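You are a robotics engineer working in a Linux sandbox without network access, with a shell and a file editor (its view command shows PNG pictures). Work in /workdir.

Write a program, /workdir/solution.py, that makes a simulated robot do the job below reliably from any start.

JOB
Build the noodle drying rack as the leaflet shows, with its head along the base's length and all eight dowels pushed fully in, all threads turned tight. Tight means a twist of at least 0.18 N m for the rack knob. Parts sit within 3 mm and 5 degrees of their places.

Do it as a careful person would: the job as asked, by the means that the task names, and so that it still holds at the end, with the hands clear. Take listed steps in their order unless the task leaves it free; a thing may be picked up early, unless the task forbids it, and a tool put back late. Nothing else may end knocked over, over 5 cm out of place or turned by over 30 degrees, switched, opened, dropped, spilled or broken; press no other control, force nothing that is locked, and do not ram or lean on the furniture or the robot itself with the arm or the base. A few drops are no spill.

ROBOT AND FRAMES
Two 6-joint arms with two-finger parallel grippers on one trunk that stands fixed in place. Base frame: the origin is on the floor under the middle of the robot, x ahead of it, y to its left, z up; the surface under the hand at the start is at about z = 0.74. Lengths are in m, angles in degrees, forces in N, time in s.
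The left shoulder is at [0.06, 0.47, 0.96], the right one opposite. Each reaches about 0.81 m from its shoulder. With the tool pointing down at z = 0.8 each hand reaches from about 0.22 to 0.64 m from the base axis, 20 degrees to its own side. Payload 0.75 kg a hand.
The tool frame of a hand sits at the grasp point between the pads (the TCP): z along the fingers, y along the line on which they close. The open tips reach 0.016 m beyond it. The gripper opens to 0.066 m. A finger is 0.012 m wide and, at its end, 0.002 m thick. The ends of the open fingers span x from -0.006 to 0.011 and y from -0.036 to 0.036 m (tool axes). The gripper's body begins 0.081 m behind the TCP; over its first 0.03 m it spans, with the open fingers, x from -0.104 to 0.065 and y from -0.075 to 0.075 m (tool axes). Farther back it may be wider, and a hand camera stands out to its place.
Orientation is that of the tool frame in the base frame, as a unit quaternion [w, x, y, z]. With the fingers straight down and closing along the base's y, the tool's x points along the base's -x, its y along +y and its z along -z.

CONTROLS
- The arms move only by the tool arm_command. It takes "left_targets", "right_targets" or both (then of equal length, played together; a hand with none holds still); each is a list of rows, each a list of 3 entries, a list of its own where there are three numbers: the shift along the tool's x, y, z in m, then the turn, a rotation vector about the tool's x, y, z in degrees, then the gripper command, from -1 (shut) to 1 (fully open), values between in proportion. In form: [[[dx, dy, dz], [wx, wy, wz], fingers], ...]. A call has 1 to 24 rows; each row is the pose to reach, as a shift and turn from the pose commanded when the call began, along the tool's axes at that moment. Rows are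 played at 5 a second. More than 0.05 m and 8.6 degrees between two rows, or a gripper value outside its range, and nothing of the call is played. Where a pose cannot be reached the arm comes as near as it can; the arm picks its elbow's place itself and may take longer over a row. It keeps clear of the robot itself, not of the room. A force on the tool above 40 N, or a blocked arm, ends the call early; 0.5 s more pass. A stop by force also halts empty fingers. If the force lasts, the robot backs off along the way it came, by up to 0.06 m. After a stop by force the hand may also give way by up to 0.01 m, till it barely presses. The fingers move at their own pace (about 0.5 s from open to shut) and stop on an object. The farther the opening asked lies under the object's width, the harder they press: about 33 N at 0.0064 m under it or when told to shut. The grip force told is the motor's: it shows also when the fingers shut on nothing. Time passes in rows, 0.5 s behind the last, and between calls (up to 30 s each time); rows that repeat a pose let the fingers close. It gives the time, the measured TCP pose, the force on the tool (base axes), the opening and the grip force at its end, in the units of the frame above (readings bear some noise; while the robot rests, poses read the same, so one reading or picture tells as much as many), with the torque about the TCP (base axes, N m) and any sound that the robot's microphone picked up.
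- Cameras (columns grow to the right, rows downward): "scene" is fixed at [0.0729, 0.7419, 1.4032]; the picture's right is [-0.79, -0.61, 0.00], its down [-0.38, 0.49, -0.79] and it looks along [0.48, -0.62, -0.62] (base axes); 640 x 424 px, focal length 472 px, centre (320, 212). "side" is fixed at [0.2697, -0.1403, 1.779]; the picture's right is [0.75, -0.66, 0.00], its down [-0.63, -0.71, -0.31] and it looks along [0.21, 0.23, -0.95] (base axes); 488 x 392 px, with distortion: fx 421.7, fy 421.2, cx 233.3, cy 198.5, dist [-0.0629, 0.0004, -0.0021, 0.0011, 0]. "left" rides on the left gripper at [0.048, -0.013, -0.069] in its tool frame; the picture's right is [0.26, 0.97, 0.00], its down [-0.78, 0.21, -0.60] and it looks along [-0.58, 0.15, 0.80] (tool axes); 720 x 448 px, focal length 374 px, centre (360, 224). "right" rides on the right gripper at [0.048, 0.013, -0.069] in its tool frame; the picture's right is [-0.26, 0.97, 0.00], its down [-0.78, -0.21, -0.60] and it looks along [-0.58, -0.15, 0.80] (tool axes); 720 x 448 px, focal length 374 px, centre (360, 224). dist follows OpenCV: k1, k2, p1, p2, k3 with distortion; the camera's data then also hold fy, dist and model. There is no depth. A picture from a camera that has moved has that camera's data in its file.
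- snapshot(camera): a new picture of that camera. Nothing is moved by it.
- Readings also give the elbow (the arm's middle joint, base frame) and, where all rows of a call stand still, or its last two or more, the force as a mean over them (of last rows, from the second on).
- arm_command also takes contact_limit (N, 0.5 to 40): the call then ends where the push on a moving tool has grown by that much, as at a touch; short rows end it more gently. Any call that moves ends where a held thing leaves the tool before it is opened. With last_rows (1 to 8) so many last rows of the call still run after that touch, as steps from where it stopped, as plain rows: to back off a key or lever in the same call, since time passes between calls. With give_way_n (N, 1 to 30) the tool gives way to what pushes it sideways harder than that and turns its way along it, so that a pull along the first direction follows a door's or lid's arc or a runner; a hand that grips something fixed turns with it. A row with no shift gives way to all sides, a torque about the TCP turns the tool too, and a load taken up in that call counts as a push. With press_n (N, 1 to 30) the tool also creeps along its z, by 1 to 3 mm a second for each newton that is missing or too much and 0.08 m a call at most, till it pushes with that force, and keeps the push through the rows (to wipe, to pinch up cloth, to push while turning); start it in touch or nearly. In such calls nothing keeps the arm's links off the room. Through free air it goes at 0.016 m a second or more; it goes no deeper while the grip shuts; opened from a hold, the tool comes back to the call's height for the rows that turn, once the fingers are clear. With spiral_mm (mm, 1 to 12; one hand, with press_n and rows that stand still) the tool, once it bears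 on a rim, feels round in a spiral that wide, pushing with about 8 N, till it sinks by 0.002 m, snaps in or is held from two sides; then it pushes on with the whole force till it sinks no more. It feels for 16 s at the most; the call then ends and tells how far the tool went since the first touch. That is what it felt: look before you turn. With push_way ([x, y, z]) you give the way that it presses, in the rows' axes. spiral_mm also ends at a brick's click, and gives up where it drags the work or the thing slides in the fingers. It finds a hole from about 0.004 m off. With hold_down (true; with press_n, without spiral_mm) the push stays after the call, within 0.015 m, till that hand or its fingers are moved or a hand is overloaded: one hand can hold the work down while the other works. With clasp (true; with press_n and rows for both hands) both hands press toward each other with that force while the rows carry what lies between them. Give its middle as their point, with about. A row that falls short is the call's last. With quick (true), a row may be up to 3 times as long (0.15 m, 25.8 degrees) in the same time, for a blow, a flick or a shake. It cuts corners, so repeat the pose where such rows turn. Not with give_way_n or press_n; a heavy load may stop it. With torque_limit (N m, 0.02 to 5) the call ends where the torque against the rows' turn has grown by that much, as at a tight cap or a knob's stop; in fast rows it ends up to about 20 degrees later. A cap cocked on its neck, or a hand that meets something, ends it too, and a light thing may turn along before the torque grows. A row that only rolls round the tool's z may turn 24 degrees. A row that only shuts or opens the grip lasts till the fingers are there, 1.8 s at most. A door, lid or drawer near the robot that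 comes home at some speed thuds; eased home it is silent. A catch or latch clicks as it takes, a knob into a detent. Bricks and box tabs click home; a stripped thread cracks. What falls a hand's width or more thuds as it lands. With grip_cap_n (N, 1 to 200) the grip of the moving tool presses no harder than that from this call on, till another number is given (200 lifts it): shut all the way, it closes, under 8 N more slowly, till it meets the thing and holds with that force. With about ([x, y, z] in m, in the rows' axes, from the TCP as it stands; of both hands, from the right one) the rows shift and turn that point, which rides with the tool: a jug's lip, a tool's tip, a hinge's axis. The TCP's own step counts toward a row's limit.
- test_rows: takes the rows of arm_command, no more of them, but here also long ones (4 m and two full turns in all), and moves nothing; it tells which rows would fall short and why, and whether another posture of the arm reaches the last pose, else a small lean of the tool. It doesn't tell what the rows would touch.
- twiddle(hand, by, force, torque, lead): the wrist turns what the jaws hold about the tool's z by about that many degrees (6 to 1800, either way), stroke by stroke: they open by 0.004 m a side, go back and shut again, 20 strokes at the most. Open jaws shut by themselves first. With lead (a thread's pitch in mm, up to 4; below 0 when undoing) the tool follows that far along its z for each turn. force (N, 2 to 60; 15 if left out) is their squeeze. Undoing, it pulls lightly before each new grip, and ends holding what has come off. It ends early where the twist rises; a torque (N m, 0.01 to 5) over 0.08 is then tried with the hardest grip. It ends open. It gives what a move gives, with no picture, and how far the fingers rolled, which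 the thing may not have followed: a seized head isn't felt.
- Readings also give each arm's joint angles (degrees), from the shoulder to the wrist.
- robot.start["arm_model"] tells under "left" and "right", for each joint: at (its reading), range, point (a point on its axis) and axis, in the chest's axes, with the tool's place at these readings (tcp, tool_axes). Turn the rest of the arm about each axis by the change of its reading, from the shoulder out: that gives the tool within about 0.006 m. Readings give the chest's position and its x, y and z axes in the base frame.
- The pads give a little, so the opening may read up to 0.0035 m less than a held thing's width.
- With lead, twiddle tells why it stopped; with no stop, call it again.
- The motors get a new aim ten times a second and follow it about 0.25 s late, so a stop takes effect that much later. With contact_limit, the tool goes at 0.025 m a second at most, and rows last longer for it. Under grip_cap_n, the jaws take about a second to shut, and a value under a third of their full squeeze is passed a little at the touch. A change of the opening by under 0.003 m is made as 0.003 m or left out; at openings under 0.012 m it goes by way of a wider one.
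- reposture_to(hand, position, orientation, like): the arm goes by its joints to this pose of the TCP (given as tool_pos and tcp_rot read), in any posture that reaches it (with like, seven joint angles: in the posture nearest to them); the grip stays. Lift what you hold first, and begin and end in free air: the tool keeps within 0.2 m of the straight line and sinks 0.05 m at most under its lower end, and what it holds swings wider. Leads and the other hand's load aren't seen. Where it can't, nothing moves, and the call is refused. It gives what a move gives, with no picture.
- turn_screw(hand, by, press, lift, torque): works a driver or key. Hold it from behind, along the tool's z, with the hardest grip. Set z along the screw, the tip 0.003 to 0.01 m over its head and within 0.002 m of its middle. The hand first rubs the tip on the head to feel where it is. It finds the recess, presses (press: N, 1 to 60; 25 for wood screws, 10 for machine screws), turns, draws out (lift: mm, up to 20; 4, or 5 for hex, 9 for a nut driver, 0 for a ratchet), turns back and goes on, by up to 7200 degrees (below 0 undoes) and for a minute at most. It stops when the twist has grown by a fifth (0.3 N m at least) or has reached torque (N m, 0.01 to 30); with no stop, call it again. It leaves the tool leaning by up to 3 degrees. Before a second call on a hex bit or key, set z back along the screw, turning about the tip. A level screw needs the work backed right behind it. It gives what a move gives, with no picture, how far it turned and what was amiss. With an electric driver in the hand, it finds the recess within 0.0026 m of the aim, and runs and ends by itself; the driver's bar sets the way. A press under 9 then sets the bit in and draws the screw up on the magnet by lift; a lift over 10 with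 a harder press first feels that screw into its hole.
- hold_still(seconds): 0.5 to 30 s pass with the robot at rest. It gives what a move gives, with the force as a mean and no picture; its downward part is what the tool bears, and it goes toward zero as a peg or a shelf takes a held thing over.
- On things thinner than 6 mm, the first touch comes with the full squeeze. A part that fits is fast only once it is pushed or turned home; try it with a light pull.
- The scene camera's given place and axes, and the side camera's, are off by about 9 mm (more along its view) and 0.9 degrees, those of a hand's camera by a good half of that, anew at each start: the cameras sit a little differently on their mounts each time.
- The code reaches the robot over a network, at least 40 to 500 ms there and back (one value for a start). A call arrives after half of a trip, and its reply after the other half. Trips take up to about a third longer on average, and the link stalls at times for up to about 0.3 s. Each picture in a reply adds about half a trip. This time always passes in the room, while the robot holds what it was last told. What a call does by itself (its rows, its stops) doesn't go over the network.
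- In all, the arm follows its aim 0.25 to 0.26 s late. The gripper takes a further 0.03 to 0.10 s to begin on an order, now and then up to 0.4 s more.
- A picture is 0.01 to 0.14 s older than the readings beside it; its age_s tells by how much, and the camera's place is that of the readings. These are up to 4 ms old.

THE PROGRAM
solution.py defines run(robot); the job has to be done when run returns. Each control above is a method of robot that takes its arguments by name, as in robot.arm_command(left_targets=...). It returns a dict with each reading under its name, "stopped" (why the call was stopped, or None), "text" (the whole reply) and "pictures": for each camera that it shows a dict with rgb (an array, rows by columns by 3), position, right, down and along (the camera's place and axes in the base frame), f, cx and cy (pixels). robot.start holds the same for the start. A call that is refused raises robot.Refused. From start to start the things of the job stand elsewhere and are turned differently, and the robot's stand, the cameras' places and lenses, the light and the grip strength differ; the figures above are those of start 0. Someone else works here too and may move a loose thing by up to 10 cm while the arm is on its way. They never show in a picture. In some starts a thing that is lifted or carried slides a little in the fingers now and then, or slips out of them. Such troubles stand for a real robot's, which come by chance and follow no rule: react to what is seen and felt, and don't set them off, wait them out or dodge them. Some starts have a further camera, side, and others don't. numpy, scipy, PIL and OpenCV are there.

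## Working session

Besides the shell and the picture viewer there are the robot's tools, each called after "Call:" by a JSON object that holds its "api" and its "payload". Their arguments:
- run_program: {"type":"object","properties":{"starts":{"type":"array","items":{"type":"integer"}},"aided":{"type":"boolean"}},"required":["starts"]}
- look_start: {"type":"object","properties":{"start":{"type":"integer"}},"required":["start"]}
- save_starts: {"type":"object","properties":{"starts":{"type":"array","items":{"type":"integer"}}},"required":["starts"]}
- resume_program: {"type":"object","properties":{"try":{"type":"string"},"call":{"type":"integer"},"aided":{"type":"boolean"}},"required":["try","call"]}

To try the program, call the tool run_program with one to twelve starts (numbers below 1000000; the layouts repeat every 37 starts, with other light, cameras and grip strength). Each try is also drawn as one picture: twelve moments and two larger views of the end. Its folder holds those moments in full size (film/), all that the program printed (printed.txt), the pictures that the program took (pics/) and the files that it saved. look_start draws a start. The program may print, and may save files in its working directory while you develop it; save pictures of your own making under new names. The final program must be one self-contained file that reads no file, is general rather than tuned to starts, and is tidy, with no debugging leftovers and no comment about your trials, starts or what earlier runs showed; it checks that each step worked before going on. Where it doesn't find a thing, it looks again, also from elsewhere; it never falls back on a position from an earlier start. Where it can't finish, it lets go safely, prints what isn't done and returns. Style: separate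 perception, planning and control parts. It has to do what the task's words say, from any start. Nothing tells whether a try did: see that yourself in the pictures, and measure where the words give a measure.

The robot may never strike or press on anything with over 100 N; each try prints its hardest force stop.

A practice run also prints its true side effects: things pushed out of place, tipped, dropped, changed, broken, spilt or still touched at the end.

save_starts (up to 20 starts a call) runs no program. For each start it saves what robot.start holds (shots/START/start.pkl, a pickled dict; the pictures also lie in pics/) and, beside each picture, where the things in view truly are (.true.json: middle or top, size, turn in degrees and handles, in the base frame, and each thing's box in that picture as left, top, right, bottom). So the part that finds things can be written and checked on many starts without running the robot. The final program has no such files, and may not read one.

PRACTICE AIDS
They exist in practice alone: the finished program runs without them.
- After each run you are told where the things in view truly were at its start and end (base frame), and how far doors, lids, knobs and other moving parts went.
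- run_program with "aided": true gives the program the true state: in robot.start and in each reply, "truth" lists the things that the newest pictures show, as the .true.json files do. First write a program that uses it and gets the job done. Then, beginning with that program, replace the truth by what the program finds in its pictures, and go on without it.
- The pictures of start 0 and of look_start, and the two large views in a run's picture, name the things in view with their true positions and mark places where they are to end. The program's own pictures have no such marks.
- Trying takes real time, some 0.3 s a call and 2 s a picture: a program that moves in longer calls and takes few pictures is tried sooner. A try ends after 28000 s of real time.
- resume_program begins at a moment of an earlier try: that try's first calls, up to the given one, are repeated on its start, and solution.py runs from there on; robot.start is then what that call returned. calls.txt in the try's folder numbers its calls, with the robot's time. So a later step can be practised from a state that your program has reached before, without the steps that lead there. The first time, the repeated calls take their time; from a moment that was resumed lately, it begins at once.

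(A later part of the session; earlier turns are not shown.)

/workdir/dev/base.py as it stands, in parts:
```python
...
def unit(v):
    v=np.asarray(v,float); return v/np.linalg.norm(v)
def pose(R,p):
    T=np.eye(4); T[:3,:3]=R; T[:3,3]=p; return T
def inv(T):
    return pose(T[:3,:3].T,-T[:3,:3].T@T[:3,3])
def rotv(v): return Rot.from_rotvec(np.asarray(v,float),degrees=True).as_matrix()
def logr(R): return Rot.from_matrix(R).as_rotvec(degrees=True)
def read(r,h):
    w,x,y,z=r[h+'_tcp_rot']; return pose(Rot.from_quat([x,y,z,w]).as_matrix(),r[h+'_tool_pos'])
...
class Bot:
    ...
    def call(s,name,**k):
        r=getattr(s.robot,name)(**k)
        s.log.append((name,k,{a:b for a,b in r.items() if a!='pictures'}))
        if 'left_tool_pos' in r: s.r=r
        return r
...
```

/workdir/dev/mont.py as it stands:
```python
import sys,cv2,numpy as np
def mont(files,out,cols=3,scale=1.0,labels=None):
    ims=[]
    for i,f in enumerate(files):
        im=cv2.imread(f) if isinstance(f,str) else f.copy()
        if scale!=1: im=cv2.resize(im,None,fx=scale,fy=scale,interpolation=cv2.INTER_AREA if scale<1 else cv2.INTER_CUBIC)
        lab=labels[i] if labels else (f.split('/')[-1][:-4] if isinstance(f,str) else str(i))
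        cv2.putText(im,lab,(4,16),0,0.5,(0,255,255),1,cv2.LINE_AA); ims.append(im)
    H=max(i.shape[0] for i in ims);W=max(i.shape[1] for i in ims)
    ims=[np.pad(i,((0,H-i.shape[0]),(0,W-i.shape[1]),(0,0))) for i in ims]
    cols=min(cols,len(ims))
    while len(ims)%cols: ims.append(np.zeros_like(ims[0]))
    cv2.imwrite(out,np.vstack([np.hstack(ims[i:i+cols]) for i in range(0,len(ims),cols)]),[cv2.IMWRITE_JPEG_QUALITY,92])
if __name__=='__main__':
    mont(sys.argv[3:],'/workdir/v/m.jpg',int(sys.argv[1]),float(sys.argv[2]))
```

View /workdir/v/m.jpg

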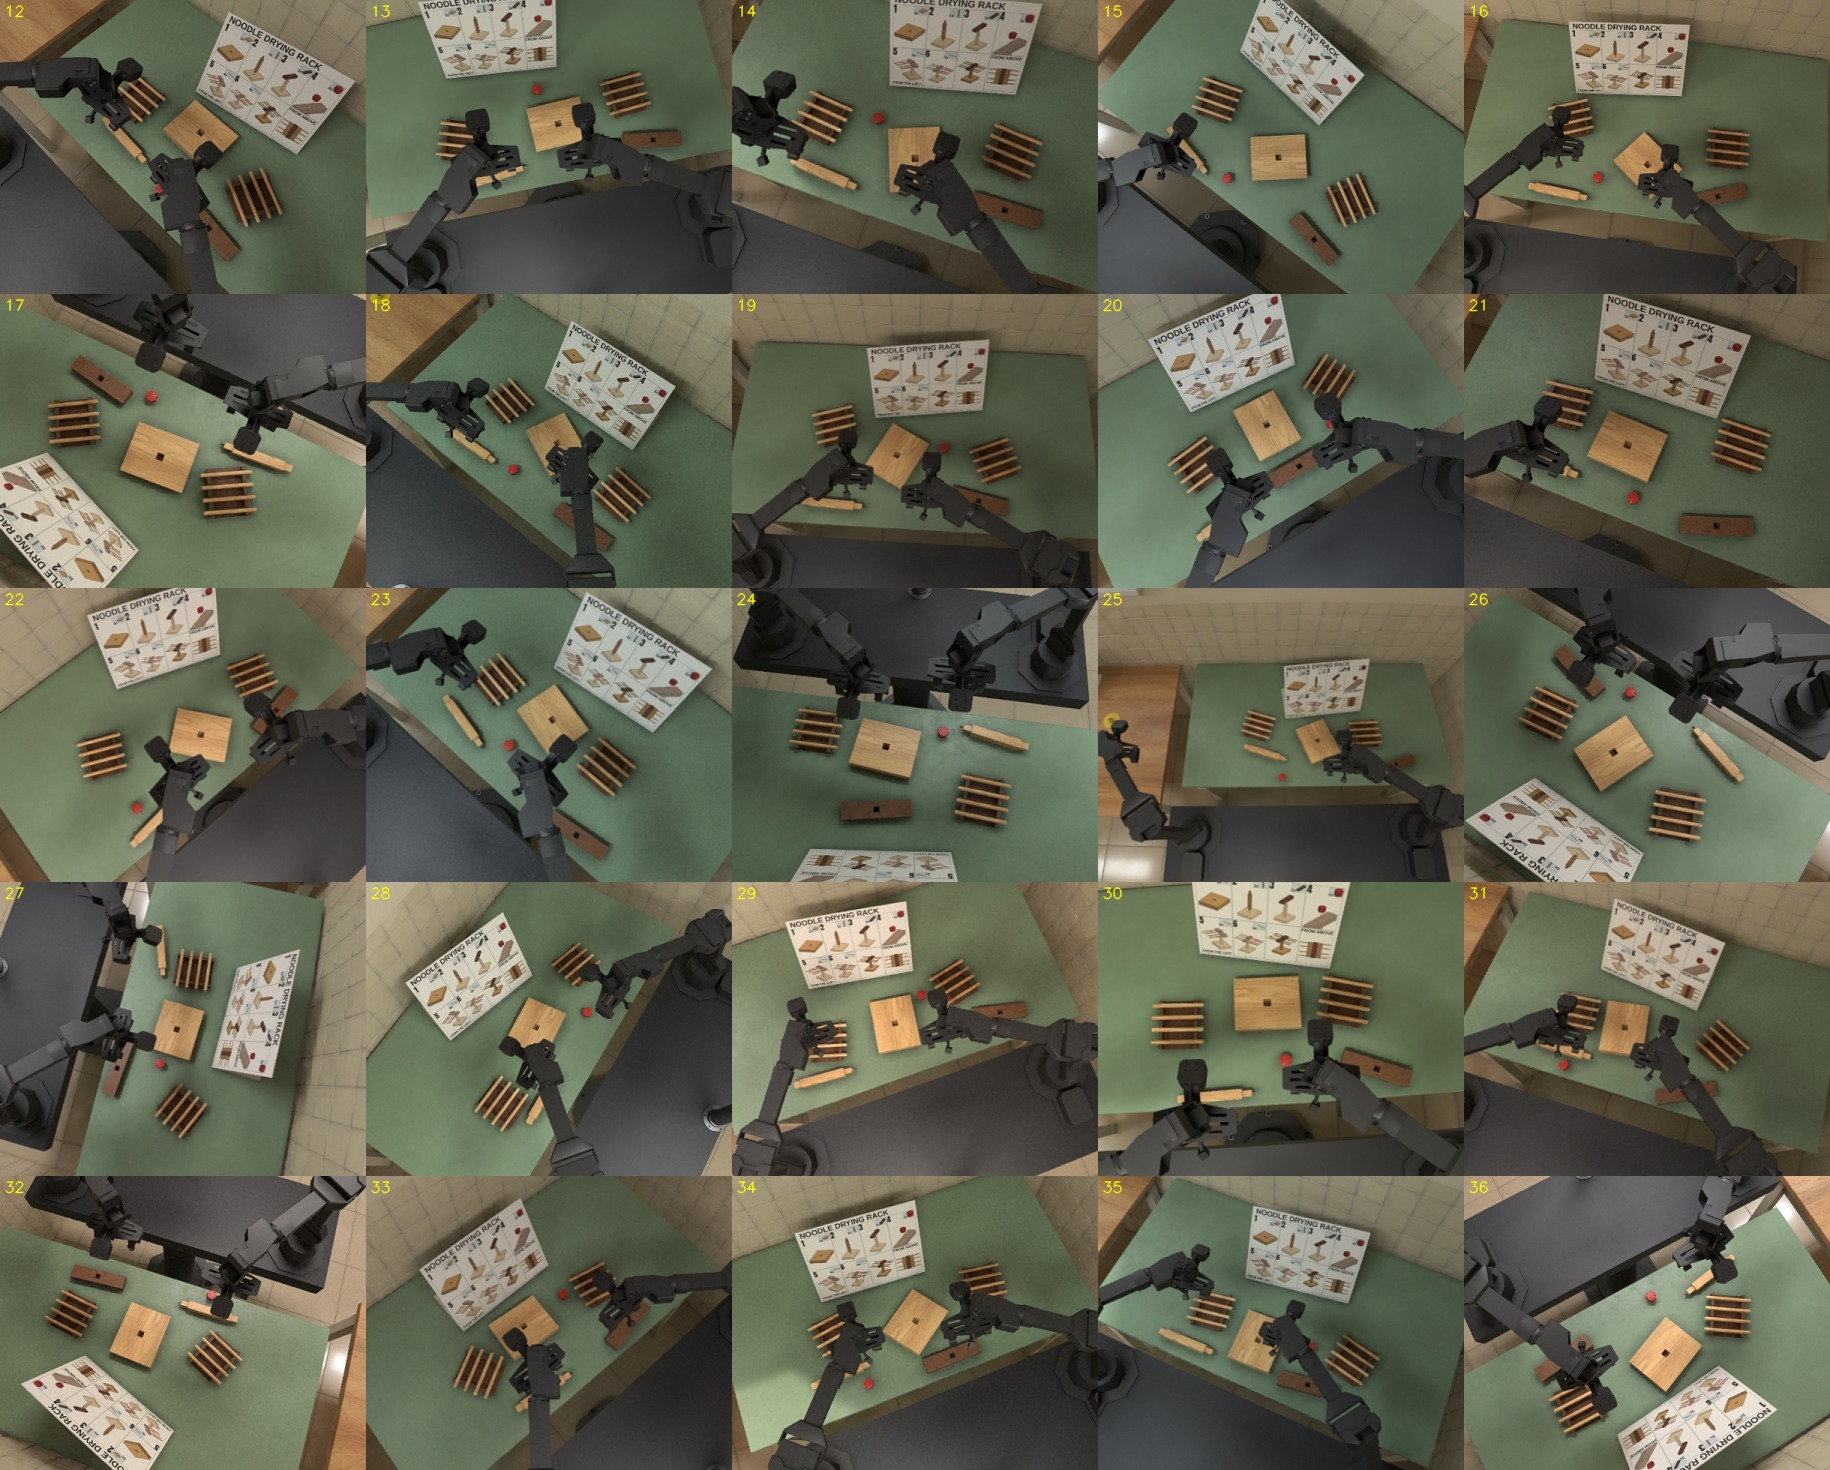

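```bash
cd /workdir; cat > dev/kin.py <<'E'
class Kin:
    """Six-joint arm with a spherical wrist, from robot.start['arm_model']."""
    def __init__(s,start,h):
        m=start['arm_model'][h]; J=[0,1,3,4,5,6]
        c=np.array(start['chest position'])
        P=np.array(m['point'])[J]+c
        s.S=P[1]; s.sg=-np.sign(m['axis'][0][2])
        s.L1=np.linalg.norm(P[2]-P[1]); s.L2=np.linalg.norm(P[4]-P[2]); s.L3=np.linalg.norm(np.array(m['tcp'])+c-P[4])
        d=P[2]-P[1]; hd=-s.sg*np.radians(m['at'][0])
        s.off=np.degrees(np.arctan2(d[0]*np.cos(hd)+d[1]*np.sin(hd),d[2]))-m['at'][1]
        s.lim=np.array(m['range'])[J]
    def frames(s,q):
        R1=rotv([0,0,-s.sg*q[0]])
        E=s.S+R1@rotv([0,q[1]+s.off,0])@[0,0,s.L1]
        R3=R1@rotv([0,q[1]+q[2],0])
        W=E+R3@[0,0,s.L2]
        R4=R3@rotv([0,0,-s.sg*q[3]]); R5=R4@rotv([0,q[4],0]); R6=R5@rotv([0,0,-s.sg*q[5]])
        ax=np.array([[0,0,-s.sg],R1[:,1],R1[:,1],-s.sg*R3[:,2],R4[:,1],-s.sg*R5[:,2]])
        return pose(R6,W+R6[:,2]*s.L3),np.array([s.S,s.S,E,W,W,W]),ax
    def fk(s,q): return s.frames(q)[0]
    def jac(s,q):
        T,P,A=s.frames(q)
        return np.vstack([np.cross(A,T[:3,3]-P).T,A.T])
    def ik(s,T,near=None):
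        W=T[:3,3]-T[:3,2]*s.L3-s.S
        r=np.hypot(W[0],W[1]); d=np.linalg.norm(W)
        c=(d*d-s.L1**2-s.L2**2)/(2*s.L1*s.L2)
        if abs(c)>1: return None
        e=np.arccos(c); a=np.arctan2(r,W[2])-np.arctan2(s.L2*np.sin(e),s.L1+s.L2*c)
        q1=-s.sg*np.degrees(np.arctan2(W[1],W[0])); q2=np.degrees(a)-s.off; q3=np.degrees(e)+s.off
        M=(rotv([0,0,-s.sg*q1])@rotv([0,q2+q3,0])).T@T[:3,:3]
        out=[]
        for f in (1,-1):
            q5=f*np.degrees(np.arccos(np.clip(M[2,2],-1,1)))
            q4=-s.sg*np.degrees(np.arctan2(f*M[1,2],f*M[0,2])); q6=-s.sg*np.degrees(np.arctan2(f*M[2,1],-f*M[2,0]))
            out.append(np.array([q1,q2,q3,q4,q5,q6]))
        if near is None: return out[0]
        for q in out: q[3:]=near[3:]+(q[3:]-near[3:]+180)%360-180
        return min(out,key=lambda q:np.abs(q-near).sum())
def joints(r,h): return np.array(r[h+'_joint angles'])[[0,1,3,4,5,6]]
E
cat dev/base.py dev/kin.py > dev/lib0.py; cd dev; python3 - <<'E'
from lib0 import *
np.set_printoptions(precision=3,suppress=True,linewidth=150)
st=pickle.load(open('../shots/0/start.pkl','rb'))
log,pics=pickle.load(open('../runs/003_start0/log.pkl','rb'))
K={h:Kin(st,h) for h in('left','right')}
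for h in K: print(K[h].__dict__)
C={h:read(st,h) for h in K}
for n,k,r in log:
    if n!='arm_command': continue
    h='left' if 'left_targets' in k else 'right'
    row=k[h+'_targets'][-1]
    C[h]=C[h]@pose(rotv(row[1]),row[0])
    q=joints(r,h); T=read(r,h)
    E=inv(K[h].fk(q))@T
    qc=K[h].ik(C[h],q)
    print(h,q,'fkerr',E[:3,3]*1000,logr(E[:3,:3]))
    tau=K[h].jac(q).T@np.r_[r[h+'_contact_force'],r[h+'_ft_torque']]
    if qc is not None: print('    cmd-q',qc-q,'tau',tau)
print([k for k in log[-5][2] if k!='truth'], log[-5][2]['text'])
E
```

```text
{'S': array([0.06, 0.47, 0.96]), 'sg': np.float64(1.0), 'L1': np.float64(0.3058273696057957), 'L2': np.float64(0.30001428299332683), 'L3': np.float64(0.19981491435826304), 'off': np.float64(11.233250168004979), 'lim': array([[-175.,  175.],
       [-104.,   70.],
       [   2.,  178.],
       [-175.,  175.],
       [-105.,  126.],
       [-175.,  175.]])}
{'S': array([ 0.06, -0.47,  0.96]), 'sg': np.float64(-1.0), 'L1': np.float64(0.30584692249555173), 'L2': np.float64(0.3000638765329809), 'L3': np.float64(0.19972135589365497), 'off': np.float64(11.223029062864967), 'lim': array([[-175.,  175.],
       [-104.,   70.],
       [   2.,  178.],
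       [-175.,  175.],
       [-105.,  126.],
       [-175.,  175.]])}
left [33.7 15.6 86.8 -7.  53.3 17.3] fkerr [ 0.124 -0.134 -0.579] [ 0.06  -0.071 -0.042]
    cmd-q [ 0.084  0.83   0.199 -0.298 -0.868 -0.3  ] tau [-0.206 -1.87  -2.1   -0.061 -0.668  0.062]
left [ 41.9  38.2  63.8 -19.3  53.8  39.2] fkerr [ 0.344 -0.361 -0.292] [ 0.092 -0.067 -0.041]
    cmd-q [ 0.18   0.935 -1.279 -0.006  0.229  0.238] tau [-0.866  2.164  4.941  0.401  3.099  0.037]
left [ 17.8   6.4 116.7   4.7  71.4  15.8] fkerr [ 0.485 -0.263  0.34 ] [-0.094  0.076 -0.061]
    cmd-q [ 0.023 -1.037  0.704  0.18   0.134 -0.004] tau [-0.24  -0.211 -3.255 -0.072 -2.283  0.01 ]
left [ 26.6  17.1 113.    0.1  50.  -63.3] fkerr [ 0.227  0.352 -0.372] [-0.043 -0.058 -0.16 ]
    cmd-q [ 0.031  0.506 -0.263  0.146 -0.679 -0.202] tau [ 0.784  0.852  3.624  0.218  2.168 -0.06 ]
left [ 13.8  -9.1 114.2   0.4  75.9  13. ] fkerr [-0.154  0.492  0.076] [-0.029  0.083 -0.127]
    cmd-q [-0.166 -0.798 -0.985 -0.236  0.438  0.299] tau [ 0.21   1.505  1.55   0.035 -0.188 -0.03 ]
right [ 46.   16.5 106.2  11.4  69.1  40.7] fkerr [-0.274 -0.156 -0.045] [ 0.028 -0.03   0.007]
    cmd-q [-0.129 -1.188  0.669  0.072 -0.299 -0.134] tau [-0.172 -0.334 -3.486  0.273 -1.958  0.017]
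right [ 55.7  15.7 123.3 -23.1  32.8  75.4] fkerr [ 0.058 -0.348 -0.081] [ 0.009 -0.069  0.065]
    cmd-q [ 0.392  1.219  0.511 -0.796 -0.585  0.395] tau [ 0.043 -1.62  -1.312 -0.119 -0.121  0.016]
right [63.3 46.  58.4 -0.3 76.3 -6.9] fkerr [-0.095  0.187 -0.352] [-0.028 -0.185  0.064]
    cmd-q [ 0.249  0.824 -0.674  0.228  0.321 -0.37 ] tau [-0.074  1.316  3.878 -0.066  2.804 -0.008]
right [56.2 65.7 17.  -0.2 98.3 -8.1] fkerr [ 0.198 -0.06   0.342] [ 0.002 -0.034  0.104]
['stopped', 'text', 't', 'left_tool_pos', 'left_tcp_rot', 'left_contact_force', 'left_ft_torque', 'left_finger_gap', 'left_grip_force', 'left_joint angles', 'left_elbow', 'right_tool_pos', 'right_tcp_rot', 'right_contact_force', 'right_ft_torque', 'right_finger_gap', 'right_grip_force', 'right_joint angles', 'right_elbow', 'right hand out of reach, approached as far as the arm can', "right joints allow a turn about the tool's z of", 'chest position', 'chest axes'] t: 18.8
left_tool_pos: [0.3497, 0.3985, 0.991]
left_tcp_rot: [-0.004, 0.003, 1.0, -0.003]
left_contact_force: [3.4, -1.2, -2.7]
left_ft_torque: [0.04, 0.02, -0.05]
left_finger_gap: 0.066
left_grip_force: 0.0
left_joint angles: [13.6, -9.5, 0.0, 114.0, 0.4, 75.9, 13.2]
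left_elbow: [0.0692, 0.4681, 1.266]
right_tool_pos: [0.39, 0.0215, 0.8672]
right_tcp_rot: [-0.007, -0.531, 0.847, -0.005]
right_contact_force: [-5.8, -8.7, -0.2]
right_ft_torque: [-0.05, -0.02, -0.01]
right_finger_gap: 0.066
right_grip_force: 0.0
right_joint angles: [56.2, 65.7, 0.0, 17.0, -0.2, 98.3, -8.1]
right_elbow: [0.2262, -0.222, 1.0289]
right hand out of reach, approached as far as the arm can: row 3 (row 3: the arm is stretched; short by 0.013 m and 1.0 degrees)
right joints allow a turn about the tool's z of: [180.0, -160.0]
chest position: [0.0001, 0.0001, 0.9599]
chest axes: [[1.0, 0.0, 0.0], [0.0, 1.0, 0.0], [0.0, 0.0, 1.0]]
```

```bash
cd /workdir/dev; cat > col.py <<'E'
from lib0 import *
import json,glob,cv2
np.set_printoptions(precision=2,suppress=True,linewidth=170)
def proj(p,X):
    d=X-p['position']; z=d@p['along']; return np.c_[p['cx']+p['f']*(d@p['right'])/z,p['cy']+p['f']*(d@p['down'])/z]
img=np.zeros((700,1400,3),np.uint8)+255
for s in range(37):
    d=pickle.load(open(f'../shots/{s}/start.pkl','rb'))
    for c,p in d['pictures'].items():
        im=cv2.GaussianBlur(p['rgb'].astype(np.float32),(0,0),1.0)
        px=im.reshape(-1,3)[np.random.randint(0,im.shape[0]*im.shape[1],1500)]
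        L=np.log(px+8); a=L[:,0]-L[:,1]; b=L[:,1]-L[:,2]
        u=np.clip((a+0.5)*400,0,699).astype(int); v=np.clip((1.0-b)*500,0,699).astype(int)
        img[v,u]=px[:,::-1]
        v=np.clip(699-px.max(1)*2.7,0,699).astype(int)
        img[v,u+700]=px[:,::-1]
for a in np.arange(-0.4,1.3,0.2):
    for o in (0,700):
        u=int((a+0.5)*400)+o; cv2.line(img,(u,0),(u,699),(200,200,200)); cv2.putText(img,'%.1f'%a,(u,12),0,0.4,(0,0,0))
for b in np.arange(-0.2,1,0.2):
    v=int((1-b)*500); cv2.line(img,(0,v),(699,v),(200,200,200)); cv2.putText(img,'%.1f'%b,(0,v),0,0.4,(0,0,0))
for b in range(0,255,50):
    v=int(699-b*2.7); cv2.line(img,(700,v),(1399,v),(200,200,200)); cv2.putText(img,'%d'%b,(700,v),0,0.4,(0,0,0))
cv2.imwrite('../v/a.png',img)
E
python3 col.py
```

```text
(no output)
```

View /workdir/v/a.png

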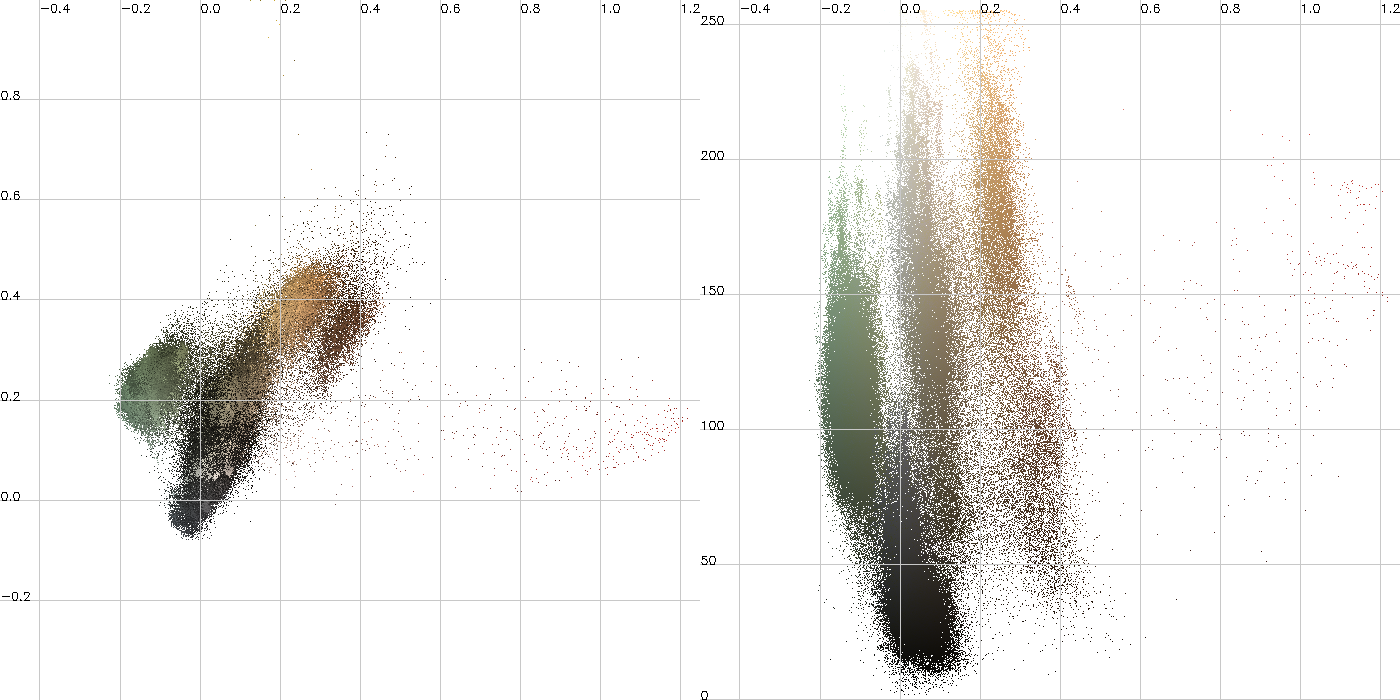

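```bash
cd /workdir/dev; cat > vis0.py <<'E'
import cv2
TABLE,ROBOT,PINE,WALNUT,RED,OTHER=range(6)
def sig(x): return 1/(1+np.exp(-np.clip(x,-30,30)))
def materials(rgb):
    "soft membership of each material, from white-balanced colour"
    L=np.log(rgb+8); a=L[...,0]-L[...,1]; b=L[...,1]-L[...,2]; v=rgb.max(-1)
    green=sig((0.12*(b-0.2)+0.0-a)/0.015)*sig((b-0.1-0.0)/0.02)*sig((v-30)/5)
    red=sig((a-b-0.3)/0.05)
    warm=sig((a+0.3*(b-0.3)-0.18)/0.02)*(1-red)
    dark=sig((a-b+0.055)/0.02)
    robot=sig((62-v)/6)*sig((0.17-a)/0.02)*(1-green)
    return np.stack([green,robot,warm*(1-dark),warm*dark,red],-1)
class View:
    def __init__(s,pic):
        rgb=pic['rgb']; s.f=pic['f']; s.c=np.array([pic['cx'],pic['cy']])-0.5
        if 'dist' in pic:
            K=np.array([[s.f,0,s.c[0]],[0,pic['fy'],s.c[1]],[0,0,1]]); K2=K.copy(); K2[1,1]=s.f
            rgb=cv2.undistort(rgb,K,np.array(pic['dist'],float),None,K2)
        s.raw=rgb
        R=Rot.from_matrix(np.c_[pic['right'],pic['down'],pic['along']]).as_matrix()
        s.T=pose(R,pic['position'])
        im=rgb.astype(np.float32)
        sm=cv2.blur(im,(5,5))[::4,::4].reshape(-1,3); L=np.log(sm+8)
        a=L[:,0]-L[:,1]; b=L[:,1]-L[:,2]
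        g=(a<-0.03)&(b>0.11)&(sm[:,1]>60)
        if g.sum()>300:
            im=(im+8)*np.exp([-0.125-np.median(a[g]),0,np.median(b[g])-0.22]).astype(np.float32)-8
        s.rgb=np.maximum(im,0); s.h,s.w=im.shape[:2]
    def project(s,X,T=None):
        T=s.T if T is None else T
        Y=(X-T[:3,3])@T[:3,:3]
        return s.c+s.f*Y[...,:2]/np.maximum(Y[...,2:],1e-4)
    def rays(s,uv,T=None):
        T=s.T if T is None else T
        uv=np.asarray(uv,float)
        return np.concatenate([(uv-s.c)/s.f,np.ones(uv.shape[:-1]+(1,))],-1)@T[:3,:3].T
    def sample(s,uv,img=None):
        uv=uv.astype(np.float32)
        return cv2.remap(s.rgb if img is None else img,uv[...,0],uv[...,1],cv2.INTER_LINEAR,borderMode=cv2.BORDER_REPLICATE)
OUTLINE,TUBE,HOLE=range(3)
class Shape:
    def __init__(s,step=0.004):
        s.step=step; s.rows=[]; s.solids=[]
    def add(s,P,D,n1,n2,r,kind,mat,w=1):
        n=len(P); B=lambda v,k:np.broadcast_to(np.asarray(v,float),(n,k))
        s.rows.append(np.c_[P,B(D,3),B(n1,3),B(n2,3),B([r,kind,mat,w],4)]); s.E=np.vstack(s.rows)
    def line(s,a,b,*args,step=None):
        a=np.asarray(a,float);b=np.asarray(b,float); n=max(2,int(np.linalg.norm(b-a)/(step or s.step)))
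        s.add(a+np.outer((np.arange(n)+0.5)/n,b-a),unit(b-a),*args)
    def box(s,c,size,mat,r=0.0,skip=None,step=None):
        c=np.asarray(c,float); h=np.array(size)/2; I=np.eye(3)
        s.solids.append((np.r_[I,-I],np.r_[c+h,h-c],mat))
        for k in range(3):
            i,j=(k+1)%3,(k+2)%3
            for a in(-1,1):
                for b in(-1,1):
                    n1,n2=a*I[i],b*I[j]
                    if skip is not None and max(n1@skip,n2@skip)>0.5: continue
                    m=c+n1*(h[i]-r)+n2*(h[j]-r); e=I[k]*(h[k]-0.001)
                    s.line(m-e,m+e,n1,n2,r,OUTLINE,mat,step=step)
        return s
    def ring(s,axis,n):
        u=unit(np.cross(axis,np.roll(np.abs(axis),1))); v=np.cross(axis,u); t=np.arange(n)*2*np.pi/n
        return np.outer(np.cos(t),u)+np.outer(np.sin(t),v)
    def rod(s,a,b,rad,mat,r=0.0,ends=(1,1),step=None,n=16):
        a=np.asarray(a,float);b=np.asarray(b,float); d=unit(b-a); N=s.ring(d,12)
        s.solids.append((np.r_[N,[d,-d]],np.r_[N@a+rad*0.98,d@b,-d@a],mat))
        s.line(a+d*0.001,b-d*0.001,d,d,rad,TUBE,mat,step=step); N=s.ring(d,n)
        for use,p,o in((ends[0],a,-d),(ends[1],b,d)):
            if use: s.add(p-o*r+N*(rad-r),np.cross(d,N),o,N,r,OUTLINE,mat)
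        return s
    def bore(s,c,axis,rad,mat):
        axis=np.asarray(axis,float); N=s.ring(axis,20)
        s.add(c+N*rad,np.cross(axis,N),axis,-N,0,HOLE,mat); return s
    def mortise(s,c,axis,side,mat):
        axis=np.asarray(axis,float)
        for n in s.ring(axis,4):
            e=np.cross(axis,n)*(side/2-0.0015); m=c+n*side/2
            s.line(m-e,m+e,axis,-n,0,HOLE,mat,step=0.002)
        return s
    def cast(s,o,d):
        "distance along each ray to the nearest solid, and its material"
        best=np.full(len(d),np.inf); mat=np.full(len(d),-1)
        for N,off,m in s.solids:
            den=d@N.T; den=np.where(np.abs(den)<1e-9,1e-9,den); t=(off-N@o)/den
            t0=np.where(den<0,t,-np.inf).max(1); t1=np.where(den>0,t,np.inf).min(1)
            hit=(t0<t1)&(t0>0)&(t0<best); best[hit]=t0[hit]; mat[hit]=m
        return best,mat
def xf(T,P): return P@T[:3,:3].T+T[:3,3]
def nrm(V): return V/np.maximum(np.linalg.norm(V,axis=-1,keepdims=True),1e-12)
def cast(scene,o,d):
    best=np.full(len(d),np.inf); mat=np.full(len(d),-1)
    for sh,T in scene:
        t,m=sh.cast((o-T[:3,3])@T[:3,:3],d@T[:3,:3]); k=t<best; best[k]=t[k]; mat[k]=m[k]
    return best,mat
def visible_edges(view,Tc,shape,T,scene):
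    E=shape.E; o=Tc[:3,3]; R=T[:3,:3]
    P=xf(T,E[:,:3]); D=E[:,3:6]@R.T; n1=E[:,6:9]@R.T; n2=E[:,9:12]@R.T; r=E[:,12]; kind=E[:,13]
    v=nrm(o-P); f1=(n1*v).sum(1); f2=(n2*v).sum(1); side=nrm(np.cross(D,v))
    tube=kind==TUBE; hole=kind==HOLE
    rim=(f1*f2<0)&~hole&~tube
    crease=(f1>0.12)&(f2>0.12)&~hole&~tube
    out=np.where(hole[:,None],n2,n1+n2); side*=np.where((side*out).sum(1)<0,-1,1)[:,None]
    P0=P; P=P+r[:,None]*np.where(crease[:,None],nrm(n1+n2),side)
    keep=rim|crease|tube|(hole&(f1>0.25))
    idx=np.r_[np.flatnonzero(keep),np.flatnonzero(tube)]
    P=np.r_[P[keep],(2*P0-P)[tube]]; side=np.r_[side[keep],-side[tube]]; D=D[idx]
    uv=view.project(P,Tc); z=(P-o)@Tc[:3,2]
    t=view.project(P+D*1e-4,Tc)-uv; fore=np.linalg.norm(t,axis=1)*z/view.f/1e-4; t=nrm(t)
    n=np.c_[-t[:,1],t[:,0]]; n*=np.sign((n*(view.project(P+side*1e-4,Tc)-uv)).sum(1))[:,None]
    ok=(z>0.02)&(uv[:,0]>3)&(uv[:,0]<view.w-4)&(uv[:,1]>3)&(uv[:,1]<view.h-4)&(fore>0.15)
    idx,P,uv,n,z,fore=idx[ok],P[ok],uv[ok],n[ok],z[ok],fore[ok]
    tout,mout=cast(scene,o,view.rays(uv+2.5*n,Tc)); t0,_=cast(scene,o,view.rays(uv+0.5*n,Tc))
    ok=(t0>z-0.004-r[idx]*0.5)
    plain=crease[idx]|(mout==E[idx,14])
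    mode=np.where(hole[idx],2,np.where(plain,1,0))
    return P[ok],uv[ok],n[ok],mode[ok],E[idx[ok],14].astype(int),E[idx[ok],15]
def find_edges(view,uv,n,mode,mat,reach):
    "offset along n of the best edge near each point, and how sure that is"
    step=max(1.0,reach/12); m=int(np.ceil(reach/step))+4
    s=np.arange(-m,m+1)*step; t=np.c_[-n[:,1],n[:,0]]
    G=uv[:,None]+s[None,:,None]*n[:,None]
    prof=sum(view.sample(G+k*t[:,None]) for k in(-1.5,0,1.5))/3
    M=materials(prof); N=np.arange(len(uv))
    own=M[N,:,mat]; wood=M[...,PINE]+M[...,WALNUT]
    own=np.where((mat==ROBOT)[:,None],own,own); bot=np.where((mat==ROBOT)[:,None],0,M[...,ROBOT])
    inner=lambda A:(A[:,1:-7]+A[:,2:-6])/2
    outer=lambda A:(A[:,6:-2]+A[:,7:-1])/2
    L=np.log(prof+8); Y=L.mean(-1); dL=L[:,5:-3]-L[:,3:-5]; dY=dL.mean(-1)
    grad=np.sqrt(dY**2+6*(dL[...,0]-dL[...,1])**2+2*(dL[...,1]-dL[...,2])**2)
    gs=grad/(grad+0.12)
    free=1-np.maximum(outer(bot),inner(bot))
    s0=np.clip(inner(own)-outer(own),0,1)*free*gs
    s1=inner(wood)*outer(wood)*gs*np.clip(np.abs(outer(Y)-inner(Y))/0.15,0,1)*(reach<=4)
    s2=inner(wood)*np.clip((inner(Y)-outer(Y))/0.25,0,1)*gs*(dY<0)*(1-0.5*outer(bot))
    score=np.choose(mode[:,None],[s0,s1,s2]); x=s[4:-4]
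    k=(score*np.exp(-0.5*(x/reach)**2)).argmax(1); conf=score[N,k]; off=x[k]
    fine=np.arange(-8,9)*0.5*step
    G=uv[:,None]+(off[:,None]+fine)[...,None]*n[:,None]
    prof=sum(view.sample(G+k*t[:,None]) for k in(-1.5,0,1.5))/3
    dc=nrm(prof[:,12:15].mean(1)-prof[:,2:5].mean(1))
    g=((prof[:,2:]-prof[:,:-2])*dc[:,None]).sum(-1)
    j=g[:,4:-4].argmax(1)+4
    W=np.clip(g-0.5*g[N,j][:,None],0,None)*(np.abs(np.arange(15)-j[:,None])<=3)
    off=off+(W*fine[1:-1]).sum(1)/np.maximum(W.sum(1),1e-6)
    return off,conf
def nudge(T,x):
    "shift and turn (radians) along the frame's parent axes, about the frame's origin"
    return pose(Rot.from_rotvec(x[3:]).as_matrix()@T[:3,:3],T[:3,3]+x[:3])
def gap(T,T0): return np.r_[T[:3,3]-T0[:3,3],Rot.from_matrix(T[:3,:3]@T0[:3,:3].T).as_rotvec()]
def info(mm,deg): return np.diag(1/np.r_[np.broadcast_to(mm,3)/1000,np.radians(np.broadcast_to(deg,3))]**2)
def fit(view,cam,bodies,reaches=(24,24,12,12,6,4,3,3),extra=()):
    "cam: (T, information); bodies: [(shape, T, information)]"
    T0=[cam[0]]+[b[1] for b in bodies]; Ts=list(T0); I=[cam[1]]+[b[2] for b in bodies]; n=len(Ts)
    for reach in reaches:
        scene=[(b[0],T) for b,T in zip(bodies,Ts[1:])]+list(extra); obs=[]
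        for i,b in enumerate(bodies,1):
            P,uv,nv,mode,mat,w=visible_edges(view,Ts[0],b[0],Ts[i],scene)
            if not len(P): continue
            off,conf=find_edges(view,uv,nv,mode,mat,reach)
            obs.append((i,xf(inv(Ts[i]),P),uv+nv*off[:,None],nv,w*np.clip((conf-0.15)/0.4,0,1)*np.where(mode==1,0.4,1),mode))
        for it in range(4):
            H=np.zeros((6*n,6*n)); g=np.zeros(6*n); res=[]
            for i in range(n):
                k=slice(6*i,6*i+6); H[k,k]+=I[i]; g[k]-=I[i]@gap(Ts[i],T0[i])
            scale=max(0.7,reach/(3+it)); Tc=Ts[0]
            for i,Pl,m,nv,w,mode in obs:
                P=xf(Ts[i],Pl); Y=xf(inv(Tc),P); z=Y[:,2:]
                r=((m-view.project(P,Tc))*nv).sum(1)
                a=np.c_[nv,-(nv*Y[:,:2]).sum(1,keepdims=True)/z]*view.f/z@Tc[:3,:3].T
                J=np.zeros((len(r),6*n)); J[:,:6]=-np.c_[a,np.cross(P-Tc[:3,3],a)]; J[:,6*i:6*i+6]=np.c_[a,np.cross(P-Ts[i][:3,3],a)]
                ww=w/(1+(r/scale)**2)**2/(2*scale)**2
                H+=J.T@(J*ww[:,None]); g+=J.T@(ww*r); res.append((i,view.project(P,Tc),m,r,w,mode))
            x=np.linalg.solve(H,g)
            Ts=[nudge(T,x[6*i:6*i+6]) for i,T in enumerate(Ts)]
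    return Ts,res,np.linalg.inv(H)
def draw(view,res,scale=2):
    im=cv2.resize(view.raw[:,:,::-1],None,fx=scale,fy=scale,interpolation=cv2.INTER_CUBIC)
    for i,uv,m,r,w,mode in res:
        for p,q,ww,md,rr in zip(uv,m,w,mode,r):
            c=(255,0,0) if ww<0.1 else (0,0,255) if abs(rr)>1.5 else [(0,255,0),(0,255,255),(255,255,0)][md]
            cv2.circle(im,tuple(((p+0.5)*scale*16-8).astype(int)),16,c,-1,cv2.LINE_AA,4)
    return im
def planar(c,yaw): return pose(rotv([0,0,yaw]),c)
E
cat base.py kin.py vis0.py > lib0.py; cat > t1.py <<'E'
from lib0 import *
from mont import mont
np.set_printoptions(precision=2,suppress=True,linewidth=170)
log,pics=pickle.load(open('../runs/003_start0/log.pkl','rb'))
P={p[0]:p[2] for p in pics}
base=Shape().box([0,0,0],[.16,.2,.034],PINE,0.001)
head=Shape().box([0,0,0],[.052,.212,.03],WALNUT,0.001)
post=Shape().box([0,0,0],[.03,.03,.17],PINE,0.001)
Tb=planar([.478,.086,.757],-163); Th=planar([.366,-.191,.755],4); Tp=pose(rotv([90,0,0]),[.399,.376,.755])
ims=[];rect=[]
def rectify(v,Tc,T,o,ex,ey,w,h,px=6):
    U,V=np.meshgrid((np.arange(w*px)+.5)/px-w/2,(np.arange(h*px)+.5)/px-h/2)
    X=np.array(o)+U[...,None]*np.array(ex)/1000+V[...,None]*np.array(ey)/1000
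    im=np.clip(v.sample(v.project(xf(T,X),Tc))*1.5,0,255).astype(np.uint8)[:,:,::-1].copy()
    for u in range(-(w//20)*10,w//2,10):
        x=int((u+w/2)*px); cv2.line(im,(x,0),(x,12),(255,255,0)); cv2.putText(im,str(u),(x+2,24),0,.35,(255,255,0))
    return im
for tag,bs in (('head',[(head,Th)]),('head2',[(head,Th)]),('base',[(base,Tb)]),('knob',[(base,Tb)]),('post',[(post,Tp)]),('post2',[(base,Tb),(post,Tp)])):
    v=View(P[tag])
    Ts,res,C=fit(v,(v.T,info(10,4)),[(s,T,info([.5,.5,.1] if s is not post else [.5,8,.1],[.05,.05,.4])) for s,T in bs],(40,40,24,24,12,12,6,4,3,3))
    d=gap(Ts[0],v.T); print(tag,d[:3]*1000,np.degrees(d[3:]),'sd',np.sqrt(np.diag(C))[:3]*1000,np.degrees(np.sqrt(np.diag(C))[3:6]))
    ims.append(draw(v,res,1))
    if tag=='head': rect.append(rectify(v,Ts[0],Ts[1],[0,0,.015],[0,1,0],[1,0,0],230,60))
    if tag=='head2': rect.append(rectify(v,Ts[0],Ts[1],[-.026,0,0],[0,1,0],[0,0,1],230,40))
    if tag=='base': rect.append(rectify(v,Ts[0],Ts[1],[0,0,.017],[0,1,0],[1,0,0],230,40))
mont(ims,'../v/m.jpg',2); mont(rect,'../v/a.jpg',1)
E
python3 t1.py
```

```text
head [2.83 0.17 2.45] [-2.    0.06  3.23] sd [3.64 9.96 4.66] [1.96 1.38 1.44]
head2 [-4.62 -0.32 -1.49] [-1.26 -1.3   4.01] sd [1.2  9.98 4.47] [1.36 1.11 2.06]
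base [ 6.82  4.39 -5.43] [-1.3  -1.12  0.45] sd [5.15 6.92 5.69] [1.77 1.46 0.94]
knob [-0.87 -4.07 -0.68] [ 2.56 -1.61  6.3 ] sd [1.92 3.27 1.39] [0.38 0.38 0.53]
post [ 1.03 -2.57 -6.68] [ 3.11 -2.09 -2.71] sd [3.17 6.92 1.17] [1.   0.76 0.58]
post2 [ 2.05 -9.12 -4.4 ] [ 2.07 -1.63 -3.56] sd [1.19 0.98 1.74] [0.37 0.37 0.19]
```

View /workdir/v/m.jpg

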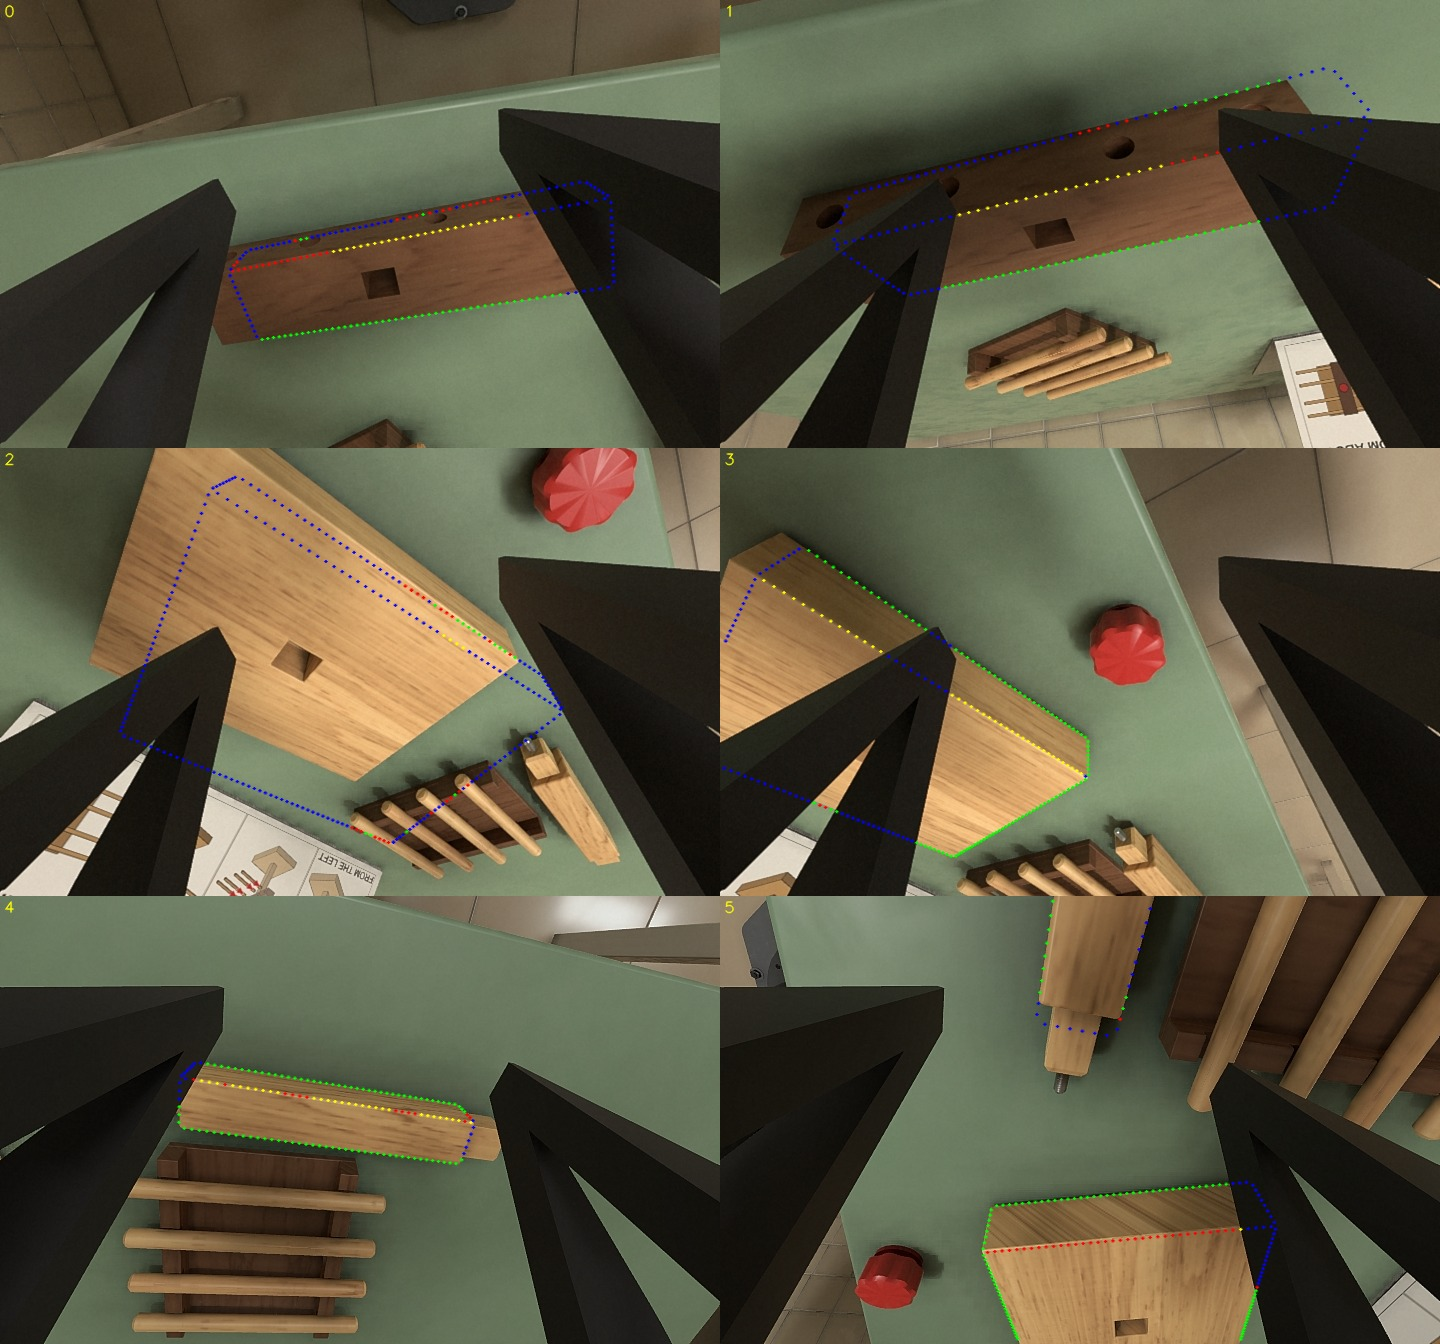

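```bash
cd /workdir/dev; cat > t2.py <<'E'
from lib0 import *
from mont import mont
np.set_printoptions(precision=2,suppress=True,linewidth=170)
log,pics=pickle.load(open('../runs/003_start0/log.pkl','rb'))
P={p[0]:p[2] for p in pics}
def show(tag,pts):
    v=View(P[tag]); im=cv2.blur(v.rgb,(5,5))
    for n,(x,y) in pts.items():
        c=im[y,x]; L=np.log(c+8); print(tag,n,c.round(),'a %.2f b %.2f'%(L[0]-L[1],L[1]-L[2]))
show('head2',{'side':(300,160),'side2':(90,230),'side3':(500,110),'top':(400,215),'hole':(398,148),'shadow':(380,100),'shadow2':(390,121),'finger':(180,260),'finger2':(600,130),'finger3':(650,300),'rest':(330,330),'dowel':(360,340)})
show('head',{'side':(380,225),'top':(450,270),'floor':(300,60),'floor2':(100,100),'hole':(380,283)})
show('knob',{'side':(150,150),'side2':(300,260),'top':(280,350),'floor':(550,50),'floor2':(560,300),'knob':(400,200),'knobside':(400,160)})
show('post2',{'end':(380,325),'top':(380,400),'post':(370,60),'rest':(490,60),'rest2':(480,150),'dowel':(530,90),'knobside':(170,365),'stud':(340,185)})
E
python3 t2.py
```

```text
head2 side [44. 30. 16.] a 0.32 b 0.44
head2 side2 [44. 31. 17.] a 0.27 b 0.44
head2 side3 [48. 40. 28.] a 0.15 b 0.29
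head2 top [106.  73.  51.] a 0.34 b 0.31
head2 hole [28. 16.  8.] a 0.41 b 0.38
head2 shadow [68. 78. 61.] a -0.13 b 0.22
head2 shadow2 [56. 61. 47.] a -0.06 b 0.21
head2 finger [28. 26. 21.] a 0.08 b 0.16
head2 finger2 [34. 34. 26.] a 0.01 b 0.20
head2 finger3 [24. 21. 18.] a 0.09 b 0.10
head2 rest [95. 66. 44.] a 0.33 b 0.34
head2 dowel [147. 106.  67.] a 0.31 b 0.42
head side [77. 58. 39.] a 0.25 b 0.35
head top [110.  77.  54.] a 0.33 b 0.31
head floor [75. 66. 48.] a 0.12 b 0.28
head floor2 [62. 52. 35.] a 0.15 b 0.34
head hole [49. 32. 20.] a 0.34 b 0.38
knob side [84. 66. 38.] a 0.21 b 0.47
knob side2 [158. 124.  78.] a 0.23 b 0.43
knob top [207. 160. 104.] a 0.25 b 0.40
knob floor [97. 84. 66.] a 0.12 b 0.22
knob floor2 [170. 153. 125.] a 0.11 b 0.19
knob knob [191.  57.  50.] a 1.12 b 0.11
knob knobside [32. 11.  7.] a 0.75 b 0.21
post2 end [131. 102.  64.] a 0.23 b 0.42
post2 top [180. 138.  89.] a 0.25 b 0.41
post2 post [122.  92.  58.] a 0.27 b 0.41
post2 rest [59. 38. 24.] a 0.37 b 0.36
post2 rest2 [53. 35. 23.] a 0.35 b 0.34
post2 dowel [124.  96.  63.] a 0.23 b 0.38
post2 knobside [80. 27. 19.] a 0.93 b 0.26
post2 stud [82. 78. 72.] a 0.04 b 0.07
```

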